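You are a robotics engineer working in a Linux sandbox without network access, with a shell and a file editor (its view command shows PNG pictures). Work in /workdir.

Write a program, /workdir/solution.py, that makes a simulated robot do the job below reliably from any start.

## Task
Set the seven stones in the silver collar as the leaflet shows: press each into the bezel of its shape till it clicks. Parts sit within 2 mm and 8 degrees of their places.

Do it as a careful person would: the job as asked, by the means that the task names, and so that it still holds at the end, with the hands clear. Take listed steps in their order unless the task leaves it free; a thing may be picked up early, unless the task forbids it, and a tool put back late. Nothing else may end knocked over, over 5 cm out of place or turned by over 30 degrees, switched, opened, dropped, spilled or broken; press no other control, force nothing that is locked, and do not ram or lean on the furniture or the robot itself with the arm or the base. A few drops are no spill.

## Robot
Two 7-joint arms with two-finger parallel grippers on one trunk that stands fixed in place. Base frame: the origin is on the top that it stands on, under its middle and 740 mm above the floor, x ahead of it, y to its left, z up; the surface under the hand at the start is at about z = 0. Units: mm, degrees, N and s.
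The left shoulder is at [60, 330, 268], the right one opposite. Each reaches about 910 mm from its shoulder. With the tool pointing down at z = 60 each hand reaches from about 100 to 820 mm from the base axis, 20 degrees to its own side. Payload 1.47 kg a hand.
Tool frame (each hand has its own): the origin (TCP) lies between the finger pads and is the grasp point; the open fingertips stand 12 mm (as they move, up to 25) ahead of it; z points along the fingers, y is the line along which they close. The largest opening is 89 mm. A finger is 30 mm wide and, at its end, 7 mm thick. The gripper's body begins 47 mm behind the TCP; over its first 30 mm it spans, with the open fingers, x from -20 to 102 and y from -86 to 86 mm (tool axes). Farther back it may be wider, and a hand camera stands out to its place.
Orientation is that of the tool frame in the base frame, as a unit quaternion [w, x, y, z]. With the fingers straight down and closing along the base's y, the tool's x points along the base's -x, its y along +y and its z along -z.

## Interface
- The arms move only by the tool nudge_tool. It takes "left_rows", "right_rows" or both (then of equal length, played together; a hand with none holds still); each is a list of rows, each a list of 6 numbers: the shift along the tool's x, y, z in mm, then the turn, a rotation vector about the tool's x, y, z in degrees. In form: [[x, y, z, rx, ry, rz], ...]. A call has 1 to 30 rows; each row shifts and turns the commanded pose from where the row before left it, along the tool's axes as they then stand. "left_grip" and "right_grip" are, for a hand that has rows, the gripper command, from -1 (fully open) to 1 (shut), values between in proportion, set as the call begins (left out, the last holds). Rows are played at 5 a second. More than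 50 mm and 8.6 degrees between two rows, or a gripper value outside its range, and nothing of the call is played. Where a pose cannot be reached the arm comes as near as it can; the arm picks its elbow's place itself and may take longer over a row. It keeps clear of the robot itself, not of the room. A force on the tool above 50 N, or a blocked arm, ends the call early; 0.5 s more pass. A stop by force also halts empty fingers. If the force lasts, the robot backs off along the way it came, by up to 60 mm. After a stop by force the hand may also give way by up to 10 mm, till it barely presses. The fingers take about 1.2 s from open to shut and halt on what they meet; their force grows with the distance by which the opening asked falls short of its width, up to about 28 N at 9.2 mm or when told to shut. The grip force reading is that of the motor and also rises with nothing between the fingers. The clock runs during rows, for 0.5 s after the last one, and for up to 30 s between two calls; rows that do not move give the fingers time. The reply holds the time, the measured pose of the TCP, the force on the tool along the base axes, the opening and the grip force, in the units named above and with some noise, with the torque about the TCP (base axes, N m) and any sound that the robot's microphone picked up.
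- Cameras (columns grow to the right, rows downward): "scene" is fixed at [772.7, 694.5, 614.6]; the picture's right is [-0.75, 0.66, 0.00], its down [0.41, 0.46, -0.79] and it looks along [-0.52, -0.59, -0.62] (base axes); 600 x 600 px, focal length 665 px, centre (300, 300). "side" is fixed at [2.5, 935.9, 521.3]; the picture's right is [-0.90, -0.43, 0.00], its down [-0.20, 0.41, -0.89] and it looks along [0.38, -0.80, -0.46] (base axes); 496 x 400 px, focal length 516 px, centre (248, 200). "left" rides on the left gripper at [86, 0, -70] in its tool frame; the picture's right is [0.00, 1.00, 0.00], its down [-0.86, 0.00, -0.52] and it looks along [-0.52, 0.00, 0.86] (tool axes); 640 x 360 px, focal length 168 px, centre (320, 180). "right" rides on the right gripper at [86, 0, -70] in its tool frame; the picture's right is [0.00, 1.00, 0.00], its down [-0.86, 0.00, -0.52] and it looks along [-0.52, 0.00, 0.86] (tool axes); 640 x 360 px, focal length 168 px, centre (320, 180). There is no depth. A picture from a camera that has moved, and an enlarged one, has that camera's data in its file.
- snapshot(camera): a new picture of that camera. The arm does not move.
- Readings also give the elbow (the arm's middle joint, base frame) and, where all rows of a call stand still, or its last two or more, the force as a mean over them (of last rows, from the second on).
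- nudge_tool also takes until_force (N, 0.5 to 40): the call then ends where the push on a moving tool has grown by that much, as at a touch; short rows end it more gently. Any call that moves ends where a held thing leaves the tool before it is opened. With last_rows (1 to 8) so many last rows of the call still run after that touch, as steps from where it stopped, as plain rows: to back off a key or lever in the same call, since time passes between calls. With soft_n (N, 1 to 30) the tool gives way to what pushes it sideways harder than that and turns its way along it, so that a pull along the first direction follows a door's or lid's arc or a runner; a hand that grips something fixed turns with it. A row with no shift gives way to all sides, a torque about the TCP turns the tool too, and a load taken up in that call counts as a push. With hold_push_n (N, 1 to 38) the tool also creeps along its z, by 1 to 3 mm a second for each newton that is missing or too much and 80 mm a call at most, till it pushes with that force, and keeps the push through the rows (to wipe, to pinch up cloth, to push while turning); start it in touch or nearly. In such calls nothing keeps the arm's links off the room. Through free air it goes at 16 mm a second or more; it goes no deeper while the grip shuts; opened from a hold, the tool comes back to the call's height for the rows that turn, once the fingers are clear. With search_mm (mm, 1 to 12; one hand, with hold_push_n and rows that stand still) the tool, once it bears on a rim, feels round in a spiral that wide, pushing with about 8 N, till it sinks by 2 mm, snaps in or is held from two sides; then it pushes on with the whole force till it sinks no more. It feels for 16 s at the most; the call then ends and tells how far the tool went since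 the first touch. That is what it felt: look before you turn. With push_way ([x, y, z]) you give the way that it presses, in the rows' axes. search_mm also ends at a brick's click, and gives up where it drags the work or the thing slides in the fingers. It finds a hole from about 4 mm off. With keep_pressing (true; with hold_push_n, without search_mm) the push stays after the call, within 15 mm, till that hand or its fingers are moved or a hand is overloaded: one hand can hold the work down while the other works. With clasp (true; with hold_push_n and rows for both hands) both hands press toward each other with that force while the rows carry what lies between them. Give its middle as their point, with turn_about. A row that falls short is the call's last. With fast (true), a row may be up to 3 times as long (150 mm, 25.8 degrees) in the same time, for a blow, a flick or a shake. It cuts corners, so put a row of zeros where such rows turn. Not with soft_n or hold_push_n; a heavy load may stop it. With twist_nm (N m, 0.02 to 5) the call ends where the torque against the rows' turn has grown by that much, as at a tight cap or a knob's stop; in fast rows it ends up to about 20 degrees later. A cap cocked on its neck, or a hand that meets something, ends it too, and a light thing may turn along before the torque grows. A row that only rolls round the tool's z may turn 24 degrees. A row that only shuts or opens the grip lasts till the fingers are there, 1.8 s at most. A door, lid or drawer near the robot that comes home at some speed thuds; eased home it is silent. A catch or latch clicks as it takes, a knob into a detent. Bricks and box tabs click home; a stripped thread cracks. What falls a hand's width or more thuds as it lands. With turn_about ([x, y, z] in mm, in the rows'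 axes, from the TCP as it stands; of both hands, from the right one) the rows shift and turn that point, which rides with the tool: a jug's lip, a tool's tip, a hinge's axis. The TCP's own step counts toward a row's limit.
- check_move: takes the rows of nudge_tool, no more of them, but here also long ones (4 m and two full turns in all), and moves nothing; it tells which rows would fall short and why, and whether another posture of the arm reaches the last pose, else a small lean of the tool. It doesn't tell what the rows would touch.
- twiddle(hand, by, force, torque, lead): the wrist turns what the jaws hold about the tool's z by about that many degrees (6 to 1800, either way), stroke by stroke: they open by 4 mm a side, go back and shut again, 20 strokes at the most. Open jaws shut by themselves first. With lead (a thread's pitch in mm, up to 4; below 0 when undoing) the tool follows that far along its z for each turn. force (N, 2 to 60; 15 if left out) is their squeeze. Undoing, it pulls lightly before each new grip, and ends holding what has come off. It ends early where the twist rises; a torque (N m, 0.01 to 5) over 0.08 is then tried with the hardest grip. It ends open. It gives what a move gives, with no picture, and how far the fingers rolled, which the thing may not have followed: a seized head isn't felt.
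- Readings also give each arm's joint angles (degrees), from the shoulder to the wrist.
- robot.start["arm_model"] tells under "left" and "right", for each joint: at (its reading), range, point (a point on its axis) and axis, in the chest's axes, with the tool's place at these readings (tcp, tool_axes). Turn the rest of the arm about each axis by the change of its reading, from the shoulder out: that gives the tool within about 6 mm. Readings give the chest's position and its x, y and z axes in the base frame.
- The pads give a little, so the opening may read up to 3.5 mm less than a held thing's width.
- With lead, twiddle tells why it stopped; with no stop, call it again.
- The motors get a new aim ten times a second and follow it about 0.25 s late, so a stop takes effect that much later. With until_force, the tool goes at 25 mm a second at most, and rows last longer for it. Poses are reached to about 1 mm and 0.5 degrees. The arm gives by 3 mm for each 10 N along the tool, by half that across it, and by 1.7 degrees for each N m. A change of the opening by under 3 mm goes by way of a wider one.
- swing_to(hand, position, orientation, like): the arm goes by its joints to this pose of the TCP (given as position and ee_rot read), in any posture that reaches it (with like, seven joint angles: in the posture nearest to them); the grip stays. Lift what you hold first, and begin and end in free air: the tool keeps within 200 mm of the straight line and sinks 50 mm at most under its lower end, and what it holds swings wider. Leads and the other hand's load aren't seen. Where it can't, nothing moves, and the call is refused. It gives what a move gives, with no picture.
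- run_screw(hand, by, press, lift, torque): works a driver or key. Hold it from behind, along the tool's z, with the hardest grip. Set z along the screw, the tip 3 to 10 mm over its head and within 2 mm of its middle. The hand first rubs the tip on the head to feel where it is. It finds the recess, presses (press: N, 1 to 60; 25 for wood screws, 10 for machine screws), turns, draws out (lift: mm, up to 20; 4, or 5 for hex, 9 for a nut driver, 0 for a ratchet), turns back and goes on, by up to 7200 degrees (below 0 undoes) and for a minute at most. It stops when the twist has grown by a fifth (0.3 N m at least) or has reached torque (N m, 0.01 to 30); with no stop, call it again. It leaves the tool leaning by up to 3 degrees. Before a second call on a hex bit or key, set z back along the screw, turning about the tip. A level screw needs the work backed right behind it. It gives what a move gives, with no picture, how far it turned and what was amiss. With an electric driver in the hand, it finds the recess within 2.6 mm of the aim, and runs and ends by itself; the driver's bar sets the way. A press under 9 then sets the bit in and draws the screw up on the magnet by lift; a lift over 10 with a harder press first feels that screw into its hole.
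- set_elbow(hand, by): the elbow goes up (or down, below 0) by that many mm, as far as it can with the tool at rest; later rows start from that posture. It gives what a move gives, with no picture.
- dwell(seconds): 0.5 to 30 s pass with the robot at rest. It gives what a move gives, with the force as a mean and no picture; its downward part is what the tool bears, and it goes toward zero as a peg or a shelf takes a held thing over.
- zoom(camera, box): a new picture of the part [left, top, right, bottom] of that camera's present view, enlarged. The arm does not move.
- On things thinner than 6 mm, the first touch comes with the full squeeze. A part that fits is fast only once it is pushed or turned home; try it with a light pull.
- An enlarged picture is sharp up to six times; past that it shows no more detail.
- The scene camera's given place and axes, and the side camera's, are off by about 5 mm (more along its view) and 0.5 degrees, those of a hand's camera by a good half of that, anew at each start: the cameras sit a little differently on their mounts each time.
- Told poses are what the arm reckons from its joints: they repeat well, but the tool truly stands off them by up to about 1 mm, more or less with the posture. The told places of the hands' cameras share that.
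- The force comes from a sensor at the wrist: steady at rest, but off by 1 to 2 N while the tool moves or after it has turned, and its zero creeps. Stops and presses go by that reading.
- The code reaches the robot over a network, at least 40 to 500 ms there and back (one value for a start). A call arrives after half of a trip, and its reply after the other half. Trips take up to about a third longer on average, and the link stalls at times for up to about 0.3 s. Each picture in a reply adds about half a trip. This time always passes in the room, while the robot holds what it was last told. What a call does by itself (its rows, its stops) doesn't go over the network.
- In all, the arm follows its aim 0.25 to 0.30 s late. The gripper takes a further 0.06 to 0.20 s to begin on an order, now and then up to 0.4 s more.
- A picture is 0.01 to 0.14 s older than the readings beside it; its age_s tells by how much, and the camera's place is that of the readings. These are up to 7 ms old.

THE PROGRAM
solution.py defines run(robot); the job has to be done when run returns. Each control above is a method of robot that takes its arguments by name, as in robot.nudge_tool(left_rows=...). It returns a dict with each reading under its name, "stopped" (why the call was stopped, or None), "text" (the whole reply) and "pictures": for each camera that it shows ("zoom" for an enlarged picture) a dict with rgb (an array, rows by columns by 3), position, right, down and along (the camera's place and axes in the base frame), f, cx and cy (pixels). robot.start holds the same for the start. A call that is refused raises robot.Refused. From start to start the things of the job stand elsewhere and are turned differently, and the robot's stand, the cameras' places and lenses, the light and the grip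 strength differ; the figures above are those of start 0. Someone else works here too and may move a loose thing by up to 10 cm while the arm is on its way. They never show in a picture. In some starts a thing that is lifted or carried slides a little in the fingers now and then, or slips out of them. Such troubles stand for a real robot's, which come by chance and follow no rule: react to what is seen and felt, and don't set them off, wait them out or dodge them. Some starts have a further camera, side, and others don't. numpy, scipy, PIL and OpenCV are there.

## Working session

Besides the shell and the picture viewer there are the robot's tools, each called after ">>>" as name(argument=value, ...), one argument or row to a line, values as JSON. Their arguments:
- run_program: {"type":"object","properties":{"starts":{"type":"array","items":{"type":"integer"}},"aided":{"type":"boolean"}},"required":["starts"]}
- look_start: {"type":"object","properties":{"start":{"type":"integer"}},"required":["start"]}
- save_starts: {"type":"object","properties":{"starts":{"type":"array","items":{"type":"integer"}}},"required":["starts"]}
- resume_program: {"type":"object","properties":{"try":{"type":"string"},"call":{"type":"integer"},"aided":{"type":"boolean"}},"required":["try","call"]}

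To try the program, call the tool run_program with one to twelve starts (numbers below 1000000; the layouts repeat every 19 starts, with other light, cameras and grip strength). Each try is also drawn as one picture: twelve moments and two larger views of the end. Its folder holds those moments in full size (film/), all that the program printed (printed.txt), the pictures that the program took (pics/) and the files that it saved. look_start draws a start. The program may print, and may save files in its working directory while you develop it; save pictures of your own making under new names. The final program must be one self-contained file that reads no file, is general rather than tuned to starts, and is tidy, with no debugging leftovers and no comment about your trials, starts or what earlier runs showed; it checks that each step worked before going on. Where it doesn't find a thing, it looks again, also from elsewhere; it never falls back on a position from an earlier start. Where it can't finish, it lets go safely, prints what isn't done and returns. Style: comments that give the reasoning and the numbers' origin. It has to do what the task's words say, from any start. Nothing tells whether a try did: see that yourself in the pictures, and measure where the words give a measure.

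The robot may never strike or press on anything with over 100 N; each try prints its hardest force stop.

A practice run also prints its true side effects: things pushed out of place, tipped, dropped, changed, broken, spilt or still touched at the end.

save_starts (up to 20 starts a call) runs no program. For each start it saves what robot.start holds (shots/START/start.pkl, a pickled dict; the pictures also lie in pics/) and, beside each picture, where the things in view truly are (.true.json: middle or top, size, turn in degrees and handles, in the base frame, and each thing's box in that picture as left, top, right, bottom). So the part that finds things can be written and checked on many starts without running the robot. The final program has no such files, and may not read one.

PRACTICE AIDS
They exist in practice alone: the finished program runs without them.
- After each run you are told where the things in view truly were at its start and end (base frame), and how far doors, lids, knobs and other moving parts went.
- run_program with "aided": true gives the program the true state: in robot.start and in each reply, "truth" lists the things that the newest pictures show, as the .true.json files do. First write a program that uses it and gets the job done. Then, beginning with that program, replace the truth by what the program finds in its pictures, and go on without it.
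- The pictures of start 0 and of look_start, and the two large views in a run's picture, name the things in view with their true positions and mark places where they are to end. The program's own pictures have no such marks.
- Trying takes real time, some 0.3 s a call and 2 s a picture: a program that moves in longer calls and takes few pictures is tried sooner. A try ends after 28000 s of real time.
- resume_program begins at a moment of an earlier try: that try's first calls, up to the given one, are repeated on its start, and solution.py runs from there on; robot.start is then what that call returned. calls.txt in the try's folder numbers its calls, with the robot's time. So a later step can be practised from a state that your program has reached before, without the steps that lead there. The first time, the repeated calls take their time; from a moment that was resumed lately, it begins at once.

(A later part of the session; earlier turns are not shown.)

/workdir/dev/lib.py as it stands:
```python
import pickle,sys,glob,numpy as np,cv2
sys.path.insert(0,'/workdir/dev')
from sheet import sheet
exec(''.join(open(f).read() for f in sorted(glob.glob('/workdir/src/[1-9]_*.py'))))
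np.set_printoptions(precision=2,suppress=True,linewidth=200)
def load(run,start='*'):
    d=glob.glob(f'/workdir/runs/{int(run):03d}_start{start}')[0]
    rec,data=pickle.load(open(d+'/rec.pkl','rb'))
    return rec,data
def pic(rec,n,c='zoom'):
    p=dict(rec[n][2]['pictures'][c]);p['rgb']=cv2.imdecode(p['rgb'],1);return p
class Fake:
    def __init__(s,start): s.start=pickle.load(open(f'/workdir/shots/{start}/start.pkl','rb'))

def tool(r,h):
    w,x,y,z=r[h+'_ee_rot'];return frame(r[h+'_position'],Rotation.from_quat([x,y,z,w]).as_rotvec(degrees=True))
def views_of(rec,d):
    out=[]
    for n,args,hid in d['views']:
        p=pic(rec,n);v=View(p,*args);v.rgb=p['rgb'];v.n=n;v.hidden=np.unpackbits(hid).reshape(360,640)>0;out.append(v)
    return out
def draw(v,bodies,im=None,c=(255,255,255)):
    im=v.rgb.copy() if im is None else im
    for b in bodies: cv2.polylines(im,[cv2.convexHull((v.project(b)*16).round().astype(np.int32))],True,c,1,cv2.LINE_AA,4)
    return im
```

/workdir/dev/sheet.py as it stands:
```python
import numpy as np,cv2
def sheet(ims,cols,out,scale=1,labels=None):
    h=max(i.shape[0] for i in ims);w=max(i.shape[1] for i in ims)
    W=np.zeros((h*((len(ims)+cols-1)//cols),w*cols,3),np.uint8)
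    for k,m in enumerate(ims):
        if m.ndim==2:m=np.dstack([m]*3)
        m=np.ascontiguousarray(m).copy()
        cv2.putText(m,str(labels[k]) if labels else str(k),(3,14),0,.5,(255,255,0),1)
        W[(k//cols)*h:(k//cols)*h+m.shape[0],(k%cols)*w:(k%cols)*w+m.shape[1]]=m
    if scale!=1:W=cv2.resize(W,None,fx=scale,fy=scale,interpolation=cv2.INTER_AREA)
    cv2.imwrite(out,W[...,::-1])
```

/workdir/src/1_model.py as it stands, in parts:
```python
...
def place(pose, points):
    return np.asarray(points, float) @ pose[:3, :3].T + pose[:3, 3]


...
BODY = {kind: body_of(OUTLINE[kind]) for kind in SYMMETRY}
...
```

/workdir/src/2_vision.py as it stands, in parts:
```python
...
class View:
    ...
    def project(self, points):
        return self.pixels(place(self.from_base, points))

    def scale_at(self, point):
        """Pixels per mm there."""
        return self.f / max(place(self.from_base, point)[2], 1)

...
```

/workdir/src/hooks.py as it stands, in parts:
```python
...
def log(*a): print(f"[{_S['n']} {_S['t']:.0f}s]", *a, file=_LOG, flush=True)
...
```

>>> run_program(
  starts=[15,16],
  aided=true,
)

```text
start 15: the program ran to its end; ended at 1996 s after 1352 calls; force stops 0; side effects: none; picture: runs/019_start15/film.png
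truly, at the start (base frame, mm): teardrop stone middle [405.0, -235.0, 6.0], turned 45.0 degrees; oval stone middle [216.0, 213.0, 6.0], turned 86.0 degrees; oval stone middle [208.0, -61.0, 6.0], turned -11.0 degrees; square stone middle [482.0, 202.0, 6.0], turned 115.0 degrees; square stone middle [287.0, -277.0, 10.0], turned 57.0 degrees; round stone middle [206.0, 173.0, 6.0], turned -97.0 degrees; round stone middle [424.0, 236.0, 11.0], turned -165.0 degrees; leaflet middle [623.0, -9.0, 133.0], turned -92.0 degrees; silver collar middle [363.0, -30.0, 25.0], turned -90.0 degrees; beige stone mat middle [363.0, 231.0, 3.0], turned -109.0 degrees; beige stone mat middle [214.0, -259.0, 3.0], turned -106.0 degrees; green stock tub middle [681.0, 370.0, 35.0], turned -90.0 degrees
truly, at the end (base frame, mm): teardrop stone middle [297.0, -37.0, 31.0], turned -86.0 degrees; oval stone middle [308.0, 5.0, 31.0], turned 94.0 degrees; oval stone middle [314.0, -76.0, 31.0], turned -86.0 degrees; square stone middle [343.0, -101.0, 31.0], turned -86.0 degrees; square stone middle [334.0, 33.0, 31.0], turned 93.0 degrees; round stone middle [376.0, -108.0, 31.0], turned -95.0 degrees; round stone middle [365.0, 44.0, 31.0], turned -172.0 degrees
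Trying again: the teardrop stone is not where it was expected.
Trying again: the oval stone is not where it was expected.
Trying again: the oval stone is not where it was expected.
Trying again: the oval stone's outline is unclear.
Trying again: the oval stone is not where it was expected.
Trying again: the square stone is no longer in the fingers.
Trying again: the square stone is not where it was expected.
Trying again: the square stone has not clicked.
Trying again: the square stone's outline is unclear.
Trying again: the square stone stays on its bezel's rim.
Trying again: the square stone's outline is unclear.
Trying again: the square stone is no longer in the fingers.
Trying again: the square stone is not where it was expected.
Trying again: the square stone's outline is unclear.
Trying again: the round stone's outline is unclear.
All seven stones are set.

start 16: the program ran to its end; ended at 878 s after 1033 calls; force stops 0; side effects: none; picture: runs/019_start16/film.png
truly, at the start (base frame, mm): teardrop stone middle [315.0, -80.0, 10.0], turned -156.0 degrees; oval stone middle [381.0, 344.0, 11.0], turned -74.0 degrees; oval stone middle [445.0, -181.0, 6.0], turned -166.0 degrees; square stone middle [500.0, 342.0, 6.0], turned -94.0 degrees; square stone middle [295.0, -221.0, 11.0], turned 56.0 degrees; round stone middle [338.0, 396.0, 11.0], turned -8.0 degrees; round stone middle [161.0, 272.0, 6.0], turned 65.0 degrees; leaflet middle [607.0, 62.0, 133.0], turned -96.0 degrees; silver collar middle [363.0, 70.0, 25.0], turned -90.0 degrees; beige stone mat middle [310.0, -157.0, 3.0], turned -82.0 degrees; beige stone mat middle [344.0, 328.0, 3.0], turned -89.0 degrees
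truly, at the end (base frame, mm): teardrop stone middle [387.0, 70.0, 33.0], turned -105.0 degrees; oval stone middle [381.0, 344.0, 11.0], turned -74.0 degrees; oval stone middle [445.0, -181.0, 6.0], turned -166.0 degrees; square stone middle [500.0, 342.0, 6.0], turned -94.0 degrees; square stone middle [295.0, -221.0, 11.0], turned 56.0 degrees; round stone middle [338.0, 396.0, 11.0], turned -8.0 degrees; round stone middle [161.0, 272.0, 6.0], turned 65.0 degrees; beige stone mat middle [344.0, 328.0, 3.0], turned -89.0 degrees
Not done: the next teardrop stone could not be set. Not set: teardrop, oval, oval, square, square, round, round.
```

```bash
cd /workdir; cat > dev/sp <<'EOF'
#!/bin/bash
grep -E "STONE|PLAN lay|PLAN set.*hold|PLAN tip|\] SET |SETBACK in adv|FLIP|CRASH" /workdir/runs/$(printf %03d $1)_start$2/log.txt | sed -E 's/ +/ /g; s/array//g; s/cpu.*//; s/hold \[[^]]*\]//; s/SETBACK in advance the/!!/; s/np.float64//g; s/\.[0-9]*( |\]|,)/\1/g; s/[()'"'"']//g; s/ [0-9]+s\]/]/; s/truetilt/T/; s/tooltilt/tt/; s/ +,/,/g; s/ +/ /g; s/-0\b/0/g; s/err \[ ?0 0 0 ?\] //; s/STONE //' | cut -c1-130
EOF
chmod +x dev/sp; dev/sp 19 16 | head -14; echo; dev/sp 19 15
```

```text
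[65] teardrop [315 -80 7] yaw -64 tilt 167 | err [ 0 0 -2] dyaw 1 T 13 
[66] PLAN lay right w 26 open 36 tt 2, [356, 43, 31, 56, -1, 1], [514, 49, 55, 55, 8, -5] 
[78] FLIPPED 106 61.55416975097074
[89] teardrop [401 74 38] yaw 25 tilt 90 | err [1 0 0] dyaw 89 T 90 
[103] teardrop [407 59 33 ] yaw -4 tilt 0 | err [ 0 -1 0 ] dyaw 0 T 0 
[116] PLAN lay right w 26 open 36 tt 0, [525, 47, 54, -22, 0, 0 ], [520, 50, 54, -5, 0, 0 ] 
[137] teardrop [387 68 33 ] yaw 15 tilt 0 | err [ 0 -1 0 ] dyaw 0 T 0 
[150] PLAN lay right w 26 open 36 tt 0, [520, 50, 54, -19, 0, 0 ], [520, 50, 54, -20, 0, 0 ] 
[171] teardrop [387 70 33 ] yaw 14 tilt 0 | err [ 1 0 0 ] dyaw 0 T 0 
[184] PLAN lay right w 26 open 36 tt 0, [520, 50, 54, -20, 0, 0 ], [520, 50, 54, -20, 0, 0 ] 
[205] teardrop [386 69 33 ] yaw 15 tilt 0 | err [ 0 -1 0 ] dyaw 0 T 0 
[218] PLAN lay right w 26 open 36 tt 0, [520, 50, 54, -20, 0, 0 ], [520, 50, 54, -20, 0, 0 ] 
[239] teardrop [386 70 33 ] yaw 14 tilt 0 | dyaw 0 T 0 
[252] PLAN lay right w 26 open 36 tt 0, [520, 50, 54, -21, 0, 0 ], [520, 50, 54, -20, 0, 0 ] 

[67] teardrop [ 404 -235 6 ] yaw 135 tilt 0 | dyaw 0 T 0 
[68] PLAN lay right w 26 open 36 tt 30, [353, 16, 31, 103, -29, -7], [424, 45, 53, -45, -42, -42] 
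[81] FLIPPED 106 32.29125378952962
[93] teardrop [388 -18 38] yaw 78 tilt 90 | err [ 2 0 0] dyaw 88 T 90 
[109] teardrop [374 -15 33] yaw 109 tilt 179 | dyaw 179 T 180 
[110] PLAN lay right w 26 open 36 tt 30, [454, 46, 58, 33, -15, 24 ], [426, 45, 56, -45, -42, -42] 
[133] teardrop [379 -29 38] yaw 102 tilt 90 | err [-3 -1 0] dyaw -89 T 90 
[147] teardrop [395 -26 33] yaw 72 tilt 179 | err [-1 0 0] dyaw 180 T 180 
[148] PLAN lay right w 26 open 36 tt 30, [464, 42, 58, 14, -6, 29], [425, 44, 58, -45, -42, -42] 
[165] !! teardrop stone is not where it was expected
[173] teardrop [383 -23 38] yaw 95 tilt 89 | dyaw -88 T 90 
[241] teardrop [369 -23 33 ] yaw 121 tilt 0 | dyaw 0 T 0 
[242] PLAN set left w 26 open 36 tt 0, 0, roll, 5 
[264] SET teardrop 0
[282] oval [207 -61 6 ] yaw 79 tilt 0 | dyaw 0 T 0 
[283] PLAN lay right w 19 open 29 tt 30, [313, 61, 29, 18, -9, 28 ], [424, 44, 53, -45, -42, -42] 
[296] FLIPPED 106 44.70109636660213
[302] !! oval stone is not where it was expected
[310] oval [360 -32 33] yaw -155 tilt 179 | err [0 -1 0] dyaw 0 T 180 
[311] PLAN lay right w 20 open 30 tt 59, [411, 45, 54, -36, -34, -48], [461, 44, 56, 45, -21, 21] 
[337] oval [405 -28 37] yaw -177 tilt 86 | err [0 -1 0] dyaw -88 T 90 
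[351] oval [405 -10 33] yaw -6 tilt 0 | err [-1 -1 0] dyaw 0 T 0 
[352] PLAN set right w 19 open 29 tt 0, 2, roll, -49 
[373] SET oval 2
[389] oval [215 212 6 ] yaw -3 tilt 0 | dyaw 0 T 0 
[390] PLAN lay left w 19 open 29 tt 30, [201, -35, 29, 32, -16, 25 ], [467, -45, 53, -44, -42, -42] 
[404] FLIPPED 106 32.10109789248101
[410] !! oval stone is not where it was expected
[418] oval, [408, -23, 31 ], None 
[418] !! oval stones outline is unclear
[426] oval [408 -28 37] yaw -1 tilt 90 | err [ 0 -2 0] dyaw -90 T 90 
[448] oval [407 -13 33] yaw -10 tilt 179 | err [-1 -1 0] dyaw -1 T 180 
[449] PLAN lay right w 19 open 29 tt 60, [461, 43, 54, -53, -48, -34], [461, 44, 56, 45, -21, 21] 
[466] !! oval stone is not where it was expected
[474] oval [371 -27 37] yaw -6 tilt 93 | dyaw 88 T 90 
[543] oval [373 -10 33 ] yaw 166 tilt 0 | dyaw 0 T 0 
[544] PLAN set left w 19 open 29 tt 0, 1, roll, 34 
[565] SET oval 1
[579] square [ 286 -277 11] yaw 12 tilt 22 | err [0 0 1] dyaw 0 T 18 
[580] PLAN lay right w 26 open 36 tt 45, [231, 15, 32, -59, -43, -13], [459, 44, 56, 45, -17, 17] 
[597] FLIPPED 106 30.4598430997114
[608] square [392 -28 38] yaw 9 tilt 89 | err [0 -2 1] dyaw -39 T 90 
[622] square [391 -13 33 ] yaw 4 tilt 178 | err [0 -1 0 ] dyaw 0 T 180 
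[623] PLAN lay right w 27 open 37 tt 61, [456, 45, 54, -87, -61, -4], [461, 44, 57, 45, -21, 21] 
[646] square [379 -27 38] yaw -3 tilt 86 | err [0 0 1] dyaw -42 T 90 
[660] square [380 -14 33 ] yaw 83 tilt 0 | err [0 -1 0 ] dyaw 0 T 0 
[661] PLAN set right w 21 open 31 tt 0, 3, roll, 39 
[682] SET square 3
[696] square [481 202 6 ] yaw 70 tilt 0 | dyaw 0 T 0 
[697] PLAN lay left w 27 open 37 tt 60, [429, -15, 26, -49, -45, -38], [505, -45, 57, 45, -21, 21] 
[710] FLIPPED 106 29.794852772163622
[721] square [411 -37 33] yaw -97 tilt 176 | dyaw 0 T 180 
[722] PLAN lay left w 27 open 37 tt 62, [491, -45, 54, -5, -9, -61], [505, -45, 57, 45, -21, 21] 
[731] !! square stone is no longer in the fingers
[738] !! square stone is not where it was expected
[747] square [422 -47 33 ] yaw 74 tilt 0 | err [0 2 0 ] dyaw 0 T 180 
[748] PLAN set left w 21 open 31 tt 0, 4, roll, 30 
[779] !! square stone has not clicked
[788] square, [338, -98, 31 ], None 
[788] !! square stones outline is unclear
[797] square [339 -99 33 ] yaw 44 tilt 0 | err [0 0 3 ] dyaw 0 T 180 
[798] PLAN set left w 21 open 31 tt 0, 4, roll, 12 
[830] !! square stone stays on its bezels rim
[844] square, [385, -29, 31 ], None 
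[844] !! square stones outline is unclear
[898] square [388 -30 33] yaw -44 tilt 176 | dyaw 0 T 180 
[899] PLAN lay left w 27 open 37 tt 58, [476, -48, 55, 50, 42, -39], [504, -45, 57, 49, -22, 19] 
[923] square [394 -41 38 ] yaw 1 tilt 82 | err [ 2 0 1 ] dyaw 41 T 90 
[937] square [378 -42 33] yaw 5 tilt 178 | dyaw 0 T 180 
[938] PLAN lay left w 27 open 37 tt 60, [473, -49, 55, 11, 10, -59], [492, -50, 57, -80, 29, 5] 
[948] !! square stone is no longer in the fingers
[954] !! square stone is not where it was expected
[964] square [388 -50 33] yaw -85 tilt 178 | dyaw 0 T 180 
[967] PLAN lay left w 27 open 37 tt 56, [500, -47, 56, -83, -55, -7], [505, -45, 56, 49, -26, 22] 
[991] square [396 -36 37] yaw -147 tilt 91 | err [2 0 0] dyaw -19 T 90 
[1005] square [380 -38 33] yaw 97 tilt 178 | dyaw 0 T 180 
[1006] PLAN lay left w 27 open 37 tt 61, [485, -47, 55, -80, -60, -10], [504, -45, 57, 49, -22, 19] 
[1029] square [393 -21 37] yaw -127 tilt 90 | err [ 2 0 0] dyaw 4 T 90 
[1100] square [377 -22 33] yaw 4 tilt 179 | dyaw 0 T 180 
[1101] PLAN lay left w 27 open 37 tt 61, [472, -45, 55, -84, -60, -5], [504, -45, 57, 49, -22, 19] 
[1127] square, [388, -20, 31 ], None 
[1127] !! square stones outline is unclear
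[1135] square [391 -21 37] yaw 89 tilt 89 | dyaw 44 T 90 
[1156] square [405 -22 33 ] yaw 0 tilt 0 | dyaw 0 T 0 
[1157] PLAN set right w 21 open 31 tt 0, 4, roll, -42 
[1178] SET square 4
[1194] round [205 173 6 ] yaw 0 tilt 0 | dyaw 0 T 0 
[1195] PLAN lay left w 18 open 28 tt 10, [218, -47, 29, 1, 0, 10 ], [488, -47, 58, 7, 0, 0 ] 
[1208] FLIPPED 9 27.200000762939453
[1219] round [389 -31 33 ] yaw 3 tilt 0 | dyaw 0 T 0 
[1220] PLAN set left w 18 open 28 tt 0, 6, roll, 6 
[1241] SET round 6
[1250] round [423 236 11 ] yaw 5 tilt 0 | dyaw 0 T 0 
[1251] PLAN lay left w 18 open 28 tt 60, [361, -15, 31, 36, 35, -48], [504, -45, 56, 49, -22, 19] 
[1265] FLIPPED 106 34.235351362399534
[1276] round, [405, -33, 31 ], None 
[1276] !! round stones outline is unclear
[1284] round [408 -34 33] yaw -88 tilt 178 | dyaw 0 T 180 
[1285] PLAN lay left w 18 open 28 tt 64, [487, -46, 54, 19, 20, -60], [503, -45, 56, 49, -19, 16] 
[1309] round [391 -30 36] yaw 81 tilt 88 | dyaw 0 T 90 
[1323] round [409 -28 33 ] yaw -4 tilt 0 | dyaw 0 T 0 
[1324] PLAN set left w 18 open 28 tt 0, 5, roll, -4 
[1345] SET round 5
```

```bash
cd /workdir/dev; cat t3.py; grep "stones" ../runs/019_start16/log.txt | head -6 | cut -c1-230; cat > ms.py <<'EOF'
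from lib import *
ims=[]
for a in sys.argv[1:]:
    run,st,n=map(int,a.split(':'));rec,data=load(run,st)
    d=[d for d in data if 'near' in d and d['views'][-1][0]==n][0]
    for v in views_of(rec,d):
        c=v.project(np.array(d['truth']['centre']));s=v.scale_at(d['near'])*21
        M=np.array([[160/s,0,160-c[0]*160/s],[0,160/s,160-c[1]*160/s]])
        im=cv2.warpAffine(v.rgb,M,(320,320))
        if d['result'] is not None:
            p=v.project(place(d['result'],BODY[d['kind']]))@M[:,:2].T+M[:,2]
            cv2.polylines(im,[cv2.convexHull((p*16).round().astype(np.int32))],True,(255,255,255),1,cv2.LINE_AA,4)
        cv2.putText(im,a+f" T{d['truth']['tilt']}",(4,14),0,.5,(255,255,0));ims.append(im)
while len(ims)%4: ims.append(ims[0]*0)
cv2.imwrite('a.png',np.vstack([np.hstack(ims[i:i+4]) for i in range(0,len(ims),4)])[...,::-1])
EOF
python3 ms.py 19:16:65 19:15:93 19:15:426 19:15:418 19:15:608 19:15:747 19:15:844 19:15:1276
```

```text
from lib import *
import os,lib
# offline re-run of measure_stone on all recorded views with truth (cached)
def cases():
    f='/workdir/dev/cases.pkl';C=pickle.load(open(f,'rb')) if os.path.exists(f) else {}
    for d in sorted(glob.glob('/workdir/runs/*/rec.pkl')):
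        k=d.split('/')[-2];r,s=k.split('_start')
        if k in C or int(r)<7: continue
        rec,data=load(r,s);C[k]=[]
        for d in data:
            if 'near' in d and d['truth']:
                C[k].append((d,{n:rec[n] for n,_,_ in d['views']}))
    pickle.dump(C,open(f,'wb'));return C
def prep(d,rec):
    site=Site(d['collar'],d['leaflet'],[np.array([60,330]),np.array([60,-330])]);site.filled=[SEATS[i] for i in d['filled']]
    V=views_of(rec,d);site.note_mats(V,Stone(d['kind'],d['near']));site.redraw();return site,V
F=lambda:' '.join(f'{m:.2f}/{s:.2f}/t{tilt_of(p):.0f}z{place(p,MIDDLE)[2]:.0f}' for m,s,p in getattr(lib,'FITS',[]))
if __name__=='__main__':
  E=[]
  for k,L in cases().items():
    for d,rec in L:
        site,V=prep(d,rec);kind=d['kind'];t=d['truth']
        r=measure_stone(V,kind,d['near'],site)
        if r is None: print(k,V[-1].n,kind,'NONE',t['centre'],t['tilt'],F());continue
        e=place(r,[-5 if kind=='teardrop' else 0,0,6.3])-t['centre']-[0,0,.3];dt=tilt_of(r)-t['tilt']
        dy=0 if kind=='round' or t['tilt']>40 else wrap(bearing(r[:,0])-t['yaw']-(45 if kind=='square' else 90),SYMMETRY[kind])
        E.append([norm(e[:2]),abs(e[2]),abs(dt),abs(dy)])
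        if np.any(np.array(E[-1])>[2.2,1.3,5,4]) or sys.argv[1:] and t["tilt"]>5: print(k,V[-1].n,kind,e,'tilt',round(tilt_of(r)),t['tilt'],'dyaw',round(dy),t['centre'][2],F())
  print(len(E),np.mean(E,0))
[49 70s] stones 7 ov(384,343) w14 e4, sq(504,342) w13 e5, te(315,-76) w12 e4, ov(444,-179) w11 e4, ro(340,397) w10 e3, ro(162,272) w9 e3, sq(293,-217) w9 e4
[60 87s] stones 8 ov(446,-179) w52 e4, te(316,-83) w38 e3, sq(295,-224) w26 e4, ro(296,74) w9 e241, ov(384,343) w14 e4, sq(504,342) w13 e5, ro(340,397) w10 e3, ro(162,272) w9 e3
[84 118s] stones 8 te(405,67) w42 e11, ov(446,-179) w52 e4, sq(295,-224) w26 e4, ro(296,74) w9 e241, ov(384,343) w14 e4, sq(504,342) w13 e5, ro(340,397) w10 e3, ro(162,272) w9 e3
[98 135s] stones 8 te(410,60) w34 e4, ov(446,-179) w52 e4, sq(295,-224) w26 e4, ro(296,74) w9 e241, ov(384,343) w14 e4, sq(504,342) w13 e5, ro(340,397) w10 e3, ro(162,272) w9 e3
[132 159s] stones 8 te(390,69) w36 e3, ov(446,-179) w52 e4, sq(295,-224) w26 e4, ro(296,74) w9 e241, ov(384,343) w14 e4, sq(504,342) w13 e5, ro(340,397) w10 e3, ro(162,272) w9 e3
[166 183s] stones 8 te(389,71) w36 e4, ov(446,-179) w52 e4, sq(295,-224) w26 e4, ro(296,74) w9 e241, ov(384,343) w14 e4, sq(504,342) w13 e5, ro(340,397) w10 e3, ro(162,272) w9 e3
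```

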